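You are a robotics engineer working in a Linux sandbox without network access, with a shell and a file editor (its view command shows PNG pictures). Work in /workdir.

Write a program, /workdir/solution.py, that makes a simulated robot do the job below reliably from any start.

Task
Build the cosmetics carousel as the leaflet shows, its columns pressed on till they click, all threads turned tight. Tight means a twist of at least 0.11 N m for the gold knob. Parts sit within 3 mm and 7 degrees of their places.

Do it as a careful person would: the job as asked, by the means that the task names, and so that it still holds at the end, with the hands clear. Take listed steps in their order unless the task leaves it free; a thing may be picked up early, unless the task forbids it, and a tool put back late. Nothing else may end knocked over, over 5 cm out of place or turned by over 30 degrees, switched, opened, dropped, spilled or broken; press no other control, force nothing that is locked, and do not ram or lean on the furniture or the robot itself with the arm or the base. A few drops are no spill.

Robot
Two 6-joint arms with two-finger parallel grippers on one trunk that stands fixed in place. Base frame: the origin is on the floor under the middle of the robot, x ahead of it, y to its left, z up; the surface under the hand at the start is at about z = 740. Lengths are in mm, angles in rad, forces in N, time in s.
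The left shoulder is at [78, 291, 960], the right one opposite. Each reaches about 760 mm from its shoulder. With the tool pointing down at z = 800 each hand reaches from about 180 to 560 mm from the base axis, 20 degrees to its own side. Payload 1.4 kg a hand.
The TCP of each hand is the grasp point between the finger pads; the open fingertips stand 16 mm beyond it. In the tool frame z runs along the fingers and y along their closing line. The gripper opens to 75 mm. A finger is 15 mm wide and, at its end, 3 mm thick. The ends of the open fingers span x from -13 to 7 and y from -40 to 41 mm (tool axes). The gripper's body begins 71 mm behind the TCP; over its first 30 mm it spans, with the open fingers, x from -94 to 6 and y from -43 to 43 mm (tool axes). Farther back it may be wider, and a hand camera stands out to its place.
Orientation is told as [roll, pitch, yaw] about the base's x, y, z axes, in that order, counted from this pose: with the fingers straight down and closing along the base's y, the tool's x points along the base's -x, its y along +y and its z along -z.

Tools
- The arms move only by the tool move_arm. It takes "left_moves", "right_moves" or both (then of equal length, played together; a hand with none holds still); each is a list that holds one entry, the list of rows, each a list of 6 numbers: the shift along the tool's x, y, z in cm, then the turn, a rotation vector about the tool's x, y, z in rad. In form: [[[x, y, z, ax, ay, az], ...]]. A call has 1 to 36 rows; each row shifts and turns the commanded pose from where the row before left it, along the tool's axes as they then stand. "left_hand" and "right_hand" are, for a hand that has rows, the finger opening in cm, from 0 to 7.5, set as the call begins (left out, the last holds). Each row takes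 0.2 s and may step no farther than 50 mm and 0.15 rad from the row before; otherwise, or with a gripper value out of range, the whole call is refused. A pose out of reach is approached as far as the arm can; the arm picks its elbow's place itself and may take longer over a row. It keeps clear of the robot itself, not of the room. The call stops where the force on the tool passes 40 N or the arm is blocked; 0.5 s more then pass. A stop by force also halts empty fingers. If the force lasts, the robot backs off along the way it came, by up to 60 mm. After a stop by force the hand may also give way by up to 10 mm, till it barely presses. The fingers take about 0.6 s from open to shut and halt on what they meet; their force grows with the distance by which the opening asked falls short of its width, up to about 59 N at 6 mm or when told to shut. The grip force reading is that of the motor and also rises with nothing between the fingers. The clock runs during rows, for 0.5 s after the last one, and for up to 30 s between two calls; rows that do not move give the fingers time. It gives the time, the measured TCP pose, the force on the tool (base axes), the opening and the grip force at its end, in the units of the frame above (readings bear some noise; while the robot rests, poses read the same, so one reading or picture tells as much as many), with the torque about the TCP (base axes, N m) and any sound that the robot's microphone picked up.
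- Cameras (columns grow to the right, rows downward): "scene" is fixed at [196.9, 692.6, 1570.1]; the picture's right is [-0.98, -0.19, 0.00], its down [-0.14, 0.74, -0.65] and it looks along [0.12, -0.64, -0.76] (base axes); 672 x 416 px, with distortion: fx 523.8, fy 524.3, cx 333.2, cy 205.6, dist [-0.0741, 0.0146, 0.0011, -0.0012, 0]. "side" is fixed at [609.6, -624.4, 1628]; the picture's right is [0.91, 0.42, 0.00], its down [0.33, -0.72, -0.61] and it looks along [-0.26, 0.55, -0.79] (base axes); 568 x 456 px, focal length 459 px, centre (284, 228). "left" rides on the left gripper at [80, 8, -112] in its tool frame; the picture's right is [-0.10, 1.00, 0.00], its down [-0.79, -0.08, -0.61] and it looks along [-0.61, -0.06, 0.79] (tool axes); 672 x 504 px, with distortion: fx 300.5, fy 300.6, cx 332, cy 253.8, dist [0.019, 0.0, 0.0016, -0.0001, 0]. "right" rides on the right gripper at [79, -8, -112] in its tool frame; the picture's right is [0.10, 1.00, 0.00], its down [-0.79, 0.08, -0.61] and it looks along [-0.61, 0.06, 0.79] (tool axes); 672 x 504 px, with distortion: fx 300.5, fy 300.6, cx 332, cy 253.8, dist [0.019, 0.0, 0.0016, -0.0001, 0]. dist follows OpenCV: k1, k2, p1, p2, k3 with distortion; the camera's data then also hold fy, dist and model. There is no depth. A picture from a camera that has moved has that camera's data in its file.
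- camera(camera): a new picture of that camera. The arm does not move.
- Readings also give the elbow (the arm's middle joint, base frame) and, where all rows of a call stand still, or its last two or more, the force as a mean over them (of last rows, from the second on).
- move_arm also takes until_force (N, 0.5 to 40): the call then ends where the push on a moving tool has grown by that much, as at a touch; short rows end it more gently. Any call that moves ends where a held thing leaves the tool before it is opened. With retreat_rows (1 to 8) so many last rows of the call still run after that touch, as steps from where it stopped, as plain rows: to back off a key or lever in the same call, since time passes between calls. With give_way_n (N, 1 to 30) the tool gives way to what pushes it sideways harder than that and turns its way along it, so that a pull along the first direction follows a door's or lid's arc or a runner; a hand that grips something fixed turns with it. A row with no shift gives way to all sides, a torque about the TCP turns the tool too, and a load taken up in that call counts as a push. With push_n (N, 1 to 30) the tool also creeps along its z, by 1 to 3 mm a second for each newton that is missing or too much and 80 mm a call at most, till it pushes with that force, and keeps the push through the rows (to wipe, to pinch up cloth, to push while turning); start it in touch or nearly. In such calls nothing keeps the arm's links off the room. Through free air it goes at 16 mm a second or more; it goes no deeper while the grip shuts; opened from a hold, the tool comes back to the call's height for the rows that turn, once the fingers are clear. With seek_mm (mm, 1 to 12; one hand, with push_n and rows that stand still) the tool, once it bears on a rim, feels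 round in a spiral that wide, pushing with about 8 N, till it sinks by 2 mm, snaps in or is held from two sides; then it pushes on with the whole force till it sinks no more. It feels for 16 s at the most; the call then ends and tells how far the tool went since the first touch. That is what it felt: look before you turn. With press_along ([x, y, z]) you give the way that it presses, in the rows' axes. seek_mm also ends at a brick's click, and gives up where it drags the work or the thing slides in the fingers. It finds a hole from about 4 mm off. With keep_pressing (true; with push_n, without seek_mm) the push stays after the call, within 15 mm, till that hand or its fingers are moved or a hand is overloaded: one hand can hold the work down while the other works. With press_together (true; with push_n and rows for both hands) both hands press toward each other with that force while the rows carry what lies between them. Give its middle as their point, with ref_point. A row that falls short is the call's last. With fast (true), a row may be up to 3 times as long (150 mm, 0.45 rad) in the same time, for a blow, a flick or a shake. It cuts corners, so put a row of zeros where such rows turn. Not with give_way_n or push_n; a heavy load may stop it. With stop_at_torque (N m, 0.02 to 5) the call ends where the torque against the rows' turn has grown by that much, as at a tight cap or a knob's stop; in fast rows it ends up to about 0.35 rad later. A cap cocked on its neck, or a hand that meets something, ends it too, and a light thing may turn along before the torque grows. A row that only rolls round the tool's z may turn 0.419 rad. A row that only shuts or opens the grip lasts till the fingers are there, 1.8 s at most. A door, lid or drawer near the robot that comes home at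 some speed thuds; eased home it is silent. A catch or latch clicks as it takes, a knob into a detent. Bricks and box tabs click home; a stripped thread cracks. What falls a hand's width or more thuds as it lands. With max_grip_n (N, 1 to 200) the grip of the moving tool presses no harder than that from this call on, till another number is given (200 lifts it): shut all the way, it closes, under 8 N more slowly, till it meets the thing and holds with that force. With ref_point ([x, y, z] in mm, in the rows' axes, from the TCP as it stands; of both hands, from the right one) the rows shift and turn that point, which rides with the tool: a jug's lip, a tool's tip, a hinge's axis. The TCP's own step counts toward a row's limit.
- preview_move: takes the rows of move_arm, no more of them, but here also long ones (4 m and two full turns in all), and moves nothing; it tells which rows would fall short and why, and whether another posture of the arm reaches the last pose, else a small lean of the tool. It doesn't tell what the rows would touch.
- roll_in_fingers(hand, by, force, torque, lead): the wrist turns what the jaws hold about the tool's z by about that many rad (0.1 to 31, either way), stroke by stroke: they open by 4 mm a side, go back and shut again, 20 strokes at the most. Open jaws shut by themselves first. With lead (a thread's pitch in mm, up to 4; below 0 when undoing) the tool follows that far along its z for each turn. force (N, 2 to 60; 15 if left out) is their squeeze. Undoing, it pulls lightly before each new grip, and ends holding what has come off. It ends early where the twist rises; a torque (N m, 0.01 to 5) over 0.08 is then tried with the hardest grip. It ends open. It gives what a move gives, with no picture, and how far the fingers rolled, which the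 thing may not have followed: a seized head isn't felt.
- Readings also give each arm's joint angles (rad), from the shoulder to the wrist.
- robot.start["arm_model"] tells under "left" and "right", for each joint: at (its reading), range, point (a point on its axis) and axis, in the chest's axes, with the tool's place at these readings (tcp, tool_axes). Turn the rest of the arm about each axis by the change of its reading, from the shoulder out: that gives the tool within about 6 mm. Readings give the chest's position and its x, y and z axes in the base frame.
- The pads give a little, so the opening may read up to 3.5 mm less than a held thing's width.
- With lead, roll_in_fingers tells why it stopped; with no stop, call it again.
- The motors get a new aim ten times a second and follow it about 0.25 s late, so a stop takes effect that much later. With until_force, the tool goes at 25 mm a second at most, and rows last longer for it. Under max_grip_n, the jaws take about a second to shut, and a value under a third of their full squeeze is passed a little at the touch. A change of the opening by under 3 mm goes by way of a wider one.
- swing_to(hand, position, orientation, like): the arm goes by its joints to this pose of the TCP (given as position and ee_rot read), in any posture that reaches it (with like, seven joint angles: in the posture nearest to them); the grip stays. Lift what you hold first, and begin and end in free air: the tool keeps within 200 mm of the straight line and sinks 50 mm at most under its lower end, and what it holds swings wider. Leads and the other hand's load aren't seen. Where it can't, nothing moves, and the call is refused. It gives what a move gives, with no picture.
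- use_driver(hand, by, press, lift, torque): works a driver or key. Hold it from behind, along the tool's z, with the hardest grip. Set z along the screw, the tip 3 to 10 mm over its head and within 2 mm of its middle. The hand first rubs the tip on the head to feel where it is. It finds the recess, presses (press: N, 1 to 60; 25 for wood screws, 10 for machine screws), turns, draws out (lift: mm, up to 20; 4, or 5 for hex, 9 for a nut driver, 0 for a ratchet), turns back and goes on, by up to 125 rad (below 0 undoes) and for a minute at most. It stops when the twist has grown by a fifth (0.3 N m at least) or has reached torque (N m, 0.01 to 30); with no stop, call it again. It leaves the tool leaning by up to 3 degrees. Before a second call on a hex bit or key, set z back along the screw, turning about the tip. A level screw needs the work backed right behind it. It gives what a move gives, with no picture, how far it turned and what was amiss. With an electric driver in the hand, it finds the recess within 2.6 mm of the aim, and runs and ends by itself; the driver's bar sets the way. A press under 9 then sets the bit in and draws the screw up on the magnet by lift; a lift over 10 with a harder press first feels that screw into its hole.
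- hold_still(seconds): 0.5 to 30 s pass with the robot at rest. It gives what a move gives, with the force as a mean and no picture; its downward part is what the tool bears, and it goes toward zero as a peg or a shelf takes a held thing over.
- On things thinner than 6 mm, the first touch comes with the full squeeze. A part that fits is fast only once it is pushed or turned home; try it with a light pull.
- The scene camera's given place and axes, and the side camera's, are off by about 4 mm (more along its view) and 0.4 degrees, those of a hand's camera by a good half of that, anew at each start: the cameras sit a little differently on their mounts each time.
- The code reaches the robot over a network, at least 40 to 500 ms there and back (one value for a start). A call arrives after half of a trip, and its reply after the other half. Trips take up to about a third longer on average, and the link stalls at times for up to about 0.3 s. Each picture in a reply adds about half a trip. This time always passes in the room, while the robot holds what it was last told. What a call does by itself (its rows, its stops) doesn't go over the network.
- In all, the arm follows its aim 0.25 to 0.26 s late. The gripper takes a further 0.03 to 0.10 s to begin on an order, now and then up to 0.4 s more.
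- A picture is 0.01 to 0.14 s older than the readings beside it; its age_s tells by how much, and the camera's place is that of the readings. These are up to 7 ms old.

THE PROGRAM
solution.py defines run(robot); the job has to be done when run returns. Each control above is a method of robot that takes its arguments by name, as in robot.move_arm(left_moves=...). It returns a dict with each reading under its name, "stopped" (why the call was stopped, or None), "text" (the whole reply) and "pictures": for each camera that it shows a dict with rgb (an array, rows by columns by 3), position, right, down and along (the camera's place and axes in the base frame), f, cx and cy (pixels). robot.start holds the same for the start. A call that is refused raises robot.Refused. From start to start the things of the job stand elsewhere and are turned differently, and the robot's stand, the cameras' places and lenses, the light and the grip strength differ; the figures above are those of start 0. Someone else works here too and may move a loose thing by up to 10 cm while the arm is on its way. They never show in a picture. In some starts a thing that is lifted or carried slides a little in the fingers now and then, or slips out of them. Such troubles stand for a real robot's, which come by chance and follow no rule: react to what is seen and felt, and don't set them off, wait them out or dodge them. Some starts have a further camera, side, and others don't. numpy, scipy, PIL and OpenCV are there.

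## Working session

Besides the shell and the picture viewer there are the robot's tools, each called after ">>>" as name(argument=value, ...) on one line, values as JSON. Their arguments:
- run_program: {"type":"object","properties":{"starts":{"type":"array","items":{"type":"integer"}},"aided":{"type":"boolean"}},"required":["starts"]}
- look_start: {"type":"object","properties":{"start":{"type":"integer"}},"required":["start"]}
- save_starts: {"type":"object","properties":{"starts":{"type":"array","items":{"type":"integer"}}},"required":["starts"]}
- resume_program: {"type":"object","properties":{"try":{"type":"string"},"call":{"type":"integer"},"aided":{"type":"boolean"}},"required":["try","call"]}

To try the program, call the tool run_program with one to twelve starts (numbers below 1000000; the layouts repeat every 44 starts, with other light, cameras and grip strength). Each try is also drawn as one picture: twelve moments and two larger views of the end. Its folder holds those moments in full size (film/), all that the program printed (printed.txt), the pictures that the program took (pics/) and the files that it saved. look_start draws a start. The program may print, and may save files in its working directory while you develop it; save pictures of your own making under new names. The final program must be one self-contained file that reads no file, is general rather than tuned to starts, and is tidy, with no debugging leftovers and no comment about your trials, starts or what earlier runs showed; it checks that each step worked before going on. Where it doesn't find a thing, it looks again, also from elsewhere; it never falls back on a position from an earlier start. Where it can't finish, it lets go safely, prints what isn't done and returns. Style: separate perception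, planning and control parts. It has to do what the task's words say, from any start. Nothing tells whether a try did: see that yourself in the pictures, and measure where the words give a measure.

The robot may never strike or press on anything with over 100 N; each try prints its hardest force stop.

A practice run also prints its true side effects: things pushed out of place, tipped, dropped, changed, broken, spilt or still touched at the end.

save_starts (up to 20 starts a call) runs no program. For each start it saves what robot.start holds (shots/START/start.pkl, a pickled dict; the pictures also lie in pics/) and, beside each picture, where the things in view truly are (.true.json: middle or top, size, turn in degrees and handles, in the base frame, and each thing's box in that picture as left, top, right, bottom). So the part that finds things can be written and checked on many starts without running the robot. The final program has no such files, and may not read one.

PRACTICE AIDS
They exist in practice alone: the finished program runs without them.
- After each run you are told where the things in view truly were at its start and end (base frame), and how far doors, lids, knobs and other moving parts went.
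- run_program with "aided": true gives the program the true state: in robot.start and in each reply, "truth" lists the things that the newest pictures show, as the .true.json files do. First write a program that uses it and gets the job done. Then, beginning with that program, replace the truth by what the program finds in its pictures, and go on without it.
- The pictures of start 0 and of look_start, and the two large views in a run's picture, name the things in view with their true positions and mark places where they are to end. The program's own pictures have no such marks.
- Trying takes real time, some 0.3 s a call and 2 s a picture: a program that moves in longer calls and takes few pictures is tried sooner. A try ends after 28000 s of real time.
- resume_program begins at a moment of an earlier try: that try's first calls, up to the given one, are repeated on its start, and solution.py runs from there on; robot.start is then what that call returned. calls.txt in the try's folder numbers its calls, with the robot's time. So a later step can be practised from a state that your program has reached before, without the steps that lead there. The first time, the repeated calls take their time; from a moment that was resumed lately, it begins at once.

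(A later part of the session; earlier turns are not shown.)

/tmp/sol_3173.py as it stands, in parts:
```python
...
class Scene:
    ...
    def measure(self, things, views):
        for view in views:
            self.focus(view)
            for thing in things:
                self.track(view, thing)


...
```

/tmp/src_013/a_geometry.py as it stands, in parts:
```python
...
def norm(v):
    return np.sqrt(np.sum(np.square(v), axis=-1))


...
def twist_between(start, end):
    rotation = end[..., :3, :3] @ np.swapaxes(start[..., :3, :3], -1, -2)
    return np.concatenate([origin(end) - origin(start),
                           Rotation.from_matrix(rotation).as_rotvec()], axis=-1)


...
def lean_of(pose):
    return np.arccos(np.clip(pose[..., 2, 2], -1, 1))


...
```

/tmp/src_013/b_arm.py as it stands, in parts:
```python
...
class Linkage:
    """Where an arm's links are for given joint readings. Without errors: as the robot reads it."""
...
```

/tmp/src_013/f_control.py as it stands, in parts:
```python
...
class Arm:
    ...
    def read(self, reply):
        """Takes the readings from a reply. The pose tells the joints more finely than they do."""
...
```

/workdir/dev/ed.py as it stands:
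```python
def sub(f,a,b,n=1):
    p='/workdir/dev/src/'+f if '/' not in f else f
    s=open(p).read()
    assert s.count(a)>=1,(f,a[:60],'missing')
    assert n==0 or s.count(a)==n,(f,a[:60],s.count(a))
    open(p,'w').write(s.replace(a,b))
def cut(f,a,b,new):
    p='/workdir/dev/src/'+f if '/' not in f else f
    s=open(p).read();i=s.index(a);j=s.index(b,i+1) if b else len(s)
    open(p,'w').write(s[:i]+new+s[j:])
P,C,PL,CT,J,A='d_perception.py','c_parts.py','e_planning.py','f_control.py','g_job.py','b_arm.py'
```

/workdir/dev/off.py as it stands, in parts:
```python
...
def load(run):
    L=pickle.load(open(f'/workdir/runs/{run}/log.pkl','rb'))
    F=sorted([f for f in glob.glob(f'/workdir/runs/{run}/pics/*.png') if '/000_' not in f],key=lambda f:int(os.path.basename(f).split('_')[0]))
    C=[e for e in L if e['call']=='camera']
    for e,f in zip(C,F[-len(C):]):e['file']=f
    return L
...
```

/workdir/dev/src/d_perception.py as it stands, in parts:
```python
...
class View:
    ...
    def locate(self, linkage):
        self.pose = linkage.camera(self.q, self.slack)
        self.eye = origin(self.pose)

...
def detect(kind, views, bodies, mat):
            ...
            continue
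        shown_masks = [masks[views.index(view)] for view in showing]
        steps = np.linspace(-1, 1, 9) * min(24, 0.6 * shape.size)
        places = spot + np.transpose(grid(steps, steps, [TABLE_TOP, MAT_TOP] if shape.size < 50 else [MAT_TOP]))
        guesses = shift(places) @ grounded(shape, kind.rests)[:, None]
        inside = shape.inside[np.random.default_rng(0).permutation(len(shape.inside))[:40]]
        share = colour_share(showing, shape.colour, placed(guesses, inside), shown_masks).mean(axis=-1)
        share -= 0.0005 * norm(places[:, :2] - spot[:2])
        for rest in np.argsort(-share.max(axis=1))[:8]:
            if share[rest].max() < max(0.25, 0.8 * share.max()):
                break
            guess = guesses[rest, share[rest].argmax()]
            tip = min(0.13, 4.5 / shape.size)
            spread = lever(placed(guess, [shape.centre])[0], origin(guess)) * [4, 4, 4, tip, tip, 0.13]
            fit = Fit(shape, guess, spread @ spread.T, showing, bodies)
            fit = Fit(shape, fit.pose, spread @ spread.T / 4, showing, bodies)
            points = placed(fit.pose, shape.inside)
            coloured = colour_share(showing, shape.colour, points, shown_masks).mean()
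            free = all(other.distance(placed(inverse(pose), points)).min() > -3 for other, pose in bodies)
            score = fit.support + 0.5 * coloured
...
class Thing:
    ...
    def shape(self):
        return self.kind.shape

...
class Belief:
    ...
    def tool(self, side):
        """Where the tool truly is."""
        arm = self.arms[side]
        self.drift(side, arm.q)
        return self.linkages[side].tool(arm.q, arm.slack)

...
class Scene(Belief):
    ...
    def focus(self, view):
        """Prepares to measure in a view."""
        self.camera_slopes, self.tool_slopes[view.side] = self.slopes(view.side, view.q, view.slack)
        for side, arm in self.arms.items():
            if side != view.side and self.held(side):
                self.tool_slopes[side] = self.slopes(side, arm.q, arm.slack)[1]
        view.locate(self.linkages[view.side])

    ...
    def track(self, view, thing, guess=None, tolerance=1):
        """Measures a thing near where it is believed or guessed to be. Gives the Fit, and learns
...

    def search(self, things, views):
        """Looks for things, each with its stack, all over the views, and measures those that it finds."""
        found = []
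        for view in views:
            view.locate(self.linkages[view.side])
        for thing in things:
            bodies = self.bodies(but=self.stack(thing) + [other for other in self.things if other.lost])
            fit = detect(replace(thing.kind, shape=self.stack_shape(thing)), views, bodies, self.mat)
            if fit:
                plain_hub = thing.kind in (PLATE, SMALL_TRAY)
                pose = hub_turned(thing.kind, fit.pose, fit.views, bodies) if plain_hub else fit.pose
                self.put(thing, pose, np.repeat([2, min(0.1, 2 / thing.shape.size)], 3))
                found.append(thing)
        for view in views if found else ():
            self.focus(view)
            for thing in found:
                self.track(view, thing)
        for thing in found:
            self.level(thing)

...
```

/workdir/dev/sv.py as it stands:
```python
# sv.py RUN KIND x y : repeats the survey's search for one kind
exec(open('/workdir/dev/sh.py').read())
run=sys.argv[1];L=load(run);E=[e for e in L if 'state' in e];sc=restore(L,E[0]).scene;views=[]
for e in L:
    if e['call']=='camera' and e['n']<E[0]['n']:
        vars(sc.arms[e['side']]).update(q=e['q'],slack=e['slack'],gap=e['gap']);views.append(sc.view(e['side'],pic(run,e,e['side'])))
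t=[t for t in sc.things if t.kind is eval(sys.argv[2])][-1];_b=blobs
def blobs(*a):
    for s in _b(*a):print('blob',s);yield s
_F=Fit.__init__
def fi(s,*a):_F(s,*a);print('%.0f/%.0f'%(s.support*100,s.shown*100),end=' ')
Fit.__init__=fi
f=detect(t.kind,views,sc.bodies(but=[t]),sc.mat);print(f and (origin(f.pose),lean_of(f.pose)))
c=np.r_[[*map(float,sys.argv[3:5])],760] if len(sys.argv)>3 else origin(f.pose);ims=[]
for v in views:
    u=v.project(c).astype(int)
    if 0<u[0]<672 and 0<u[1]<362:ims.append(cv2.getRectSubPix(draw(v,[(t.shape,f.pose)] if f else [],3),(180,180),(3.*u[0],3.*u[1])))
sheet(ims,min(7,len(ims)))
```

View /workdir/dev/m.png

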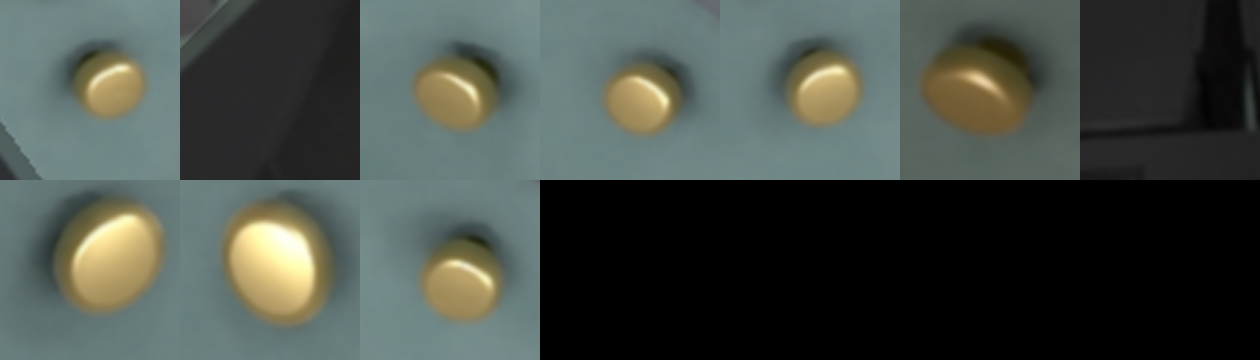

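```bash
cd /workdir; python - <<'EOF'
exec(open('/workdir/dev/ed.py').read())
cut(P,'        for rest in np.argsort(-share.max(axis=1))[:8]:','            guess = guesses[rest','''        likeliest = np.argsort(-share.max(axis=1))[:8 if shape.size > 50 else 14]
        for rest in {0, *likeliest}:
            if share[rest].max() < max(0.25, 0.75 * share.max()):
                continue
''')
sub(P,'''        found = []
        for view in views:
            view.locate(self.linkages[view.side])
''','''        found = []
        self.measure([thing for thing in self.things if not thing.lost and not thing.holder], views, 2)
''')
cut(P,'        for view in views if found else ():','        for thing in found:\n            self.level','        self.measure(found, views, 1.5)\n')
sub(P,'''    def search(self, things, views):''','''    def measure(self, things, views, tolerance):
        """Measures things in earlier views, which also tells where those were taken from."""
        for view in views:
            self.focus(view)
            for thing in things:
                self.track(view, thing, tolerance=tolerance)

    def search(self, things, views):''')
sub('/workdir/dev/sv.py','_F=Fit','t.pose=None;sc.measure([t for t in sc.things if not t.lost],views,2)\n_F=Fit')
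EOF
python dev/sv.py 013_start33 KNOB 444 -219;python dev/sv.py 013_start14 KNOB; python dev/sv.py 013_start0 KNOB
```

```text
blob [ 444. -219.    0.]
88/100 88/100 42/100 42/100 42/100 39/100 41/100 43/100 43/100 44/100 37/100 38/100 39/100 38/100 34/100 34/100 65/100 64/100 55/100 63/100 31/100 38/100 34/100 34/100 34/100 35/100 38/100 37/100 (array([ 438.07, -215.82,  747.55]), np.float64(0.012976048732758658))
blob [ 411. -243.    0.]
85/100 82/100 35/100 35/100 36/100 37/100 41/100 42/100 42/100 40/100 42/100 43/100 38/100 36/100 32/100 32/100 30/100 32/100 60/100 61/100 50/100 57/100 30/100 34/100 51/100 54/100 34/100 36/100 37/100 35/100 (array([ 404.6 , -241.17,  747.18]), np.float64(0.033930106447354356))
blob [ 237. -237.    0.]
73/100 72/100 45/100 45/100 42/100 44/100 44/100 43/100 42/100 41/100 35/100 37/100 38/100 39/100 46/100 47/100 36/100 37/100 34/100 35/100 34/100 37/100 51/100 56/100 44/100 43/100 36/100 35/100 (array([ 240.9 , -234.48,  748.11]), np.float64(0.1530899050988781))
```

```bash
cd /workdir; python - <<'EOF'
exec(open('/workdir/dev/off.py').read())
for s in (43,0,14,33):
    L=pickle.load(open(f'/workdir/runs/013_start{s}/log.pkl','rb'));R=[]
    for e in L:
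        if 'aims' in e:
            lk=Linkage(e['side']);t=twist_between(lk.tool(e['q']),lk.tool(e['aim']));R.append((round(norm(t[:3])),round(norm(t[3:]),2),e['n'],round(norm(np.array(e['out'][e['side']+'_ft_force']))),round(np.degrees(np.pi-lean_of(lk.tool(e['q']))))))
    print(s,np.array(sorted(R)[-4:]).tolist())
    if s==43:
        for e in L[-5:]:print(e['n'],e['call'],{k:v for k,v in e['out'].items() if k.startswith('left') or k in('stopped','clock')})
EOF
```

```text
43 [[15.0, 0.03, 64.0, 3.0, 33.0], [15.0, 0.03, 67.0, 3.0, 33.0], [38.0, 0.1, 86.0, 6.0, 33.0], [93.0, 0.26, 87.0, 14.0, 32.0]]
85 move_arm {'stopped': None, 'clock': 215.4, 'left_position': [411.1, -181.1, 821.8], 'left_ee_rot': [-0.016, -0.578, -1.463], 'left_ft_force': [2.9, -1.6, 2.7], 'left_wrist_torque': [0.03, 0.09, -0.02], 'left_finger_gap': 13.1, 'left_grip_force': 50.5, 'left_joint angles': [0.888, 1.176, 0.0, 0.679, 0.794, 1.255, -0.499], 'left_elbow': [225.8, 95.4, 1060.5], "left joints allow a turn about the tool's z of": [1.571, -2.618]}
86 move_arm {'stopped': None, 'clock': 217.2, 'left_position': [410.4, -179.8, 819.9], 'left_ee_rot': [-0.018, -0.572, -1.461], 'left_ft_force': [-1.9, 3.3, 4.0], 'left_wrist_torque': [-0.07, 0.08, -0.01], 'left_finger_gap': 13.1, 'left_grip_force': 50.4, 'left_joint angles': [0.888, 1.178, 0.0, 0.681, 0.796, 1.258, -0.501], 'left_elbow': [226.9, 93.7, 1060.8], "left joints allow a turn about the tool's z of": [1.571, -2.618]}
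87 move_arm {'stopped': None, 'clock': 219.0, 'left_position': [409.5, -178.6, 817.1], 'left_ee_rot': [-0.019, -0.566, -1.461], 'left_ft_force': [0.9, -1.8, 13.5], 'left_wrist_torque': [0.03, 0.2, 0.0], 'left_finger_gap': 13.1, 'left_grip_force': 49.8, 'left_joint angles': [0.888, 1.18, 0.0, 0.688, 0.796, 1.26, -0.501], 'left_elbow': [228.5, 95.0, 1061.6], "left joints allow a turn about the tool's z of": [1.571, -2.618]}
88 move_arm {'stopped': 'stopped in row 5 (left hand): the arm was blocked; the commanded pose is now the measured one', 'clock': 221.3, 'left_position': [410.0, -180.4, 820.4], 'left_ee_rot': [-0.016, -0.576, -1.462], 'left_ft_force': [-0.6, 1.4, 4.0], 'left_wrist_torque': [0.08, 0.02, 0.01], 'left_finger_gap': 13.1, 'left_grip_force': 50.2, 'left_joint angles': [0.888, 1.171, 0.0, 0.695, 0.785, 1.257, -0.499], 'left_elbow': [227.1, 97.6, 1063.1], "left joints allow a turn about the tool's z of": [1.571, -2.618]}
89 swing_to {'stopped': None, 'clock': 222.3, 'left_position': [410.5, -181.0, 821.9], 'left_ee_rot': [-0.014, -0.58, -1.463], 'left_ft_force': [0.8, -2.0, 1.4], 'left_wrist_torque': [0.0, 0.03, 0.03], 'left_finger_gap': 13.1, 'left_grip_force': 50.2, 'left_joint angles': [0.888, 1.169, 0.0, 0.693, 0.784, 1.255, -0.499], 'left_elbow': [227.1, 97.6, 1063.1]}
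0 [[67.0, 0.19, 483.0, 19.0, 12.0], [76.0, 0.18, 308.0, 25.0, 8.0], [78.0, 0.19, 286.0, 26.0, 9.0], [90.0, 0.25, 484.0, 26.0, 11.0]]
14 [[58.0, 0.15, 301.0, 24.0, 6.0], [59.0, 0.15, 273.0, 26.0, 6.0], [60.0, 0.14, 71.0, 15.0, 13.0], [94.0, 0.22, 72.0, 21.0, 13.0]]
33 [[81.0, 0.26, 288.0, 18.0, 21.0], [85.0, 0.27, 533.0, 25.0, 13.0], [104.0, 0.29, 72.0, 19.0, 18.0], [107.0, 0.36, 289.0, 25.0, 20.0]]
```

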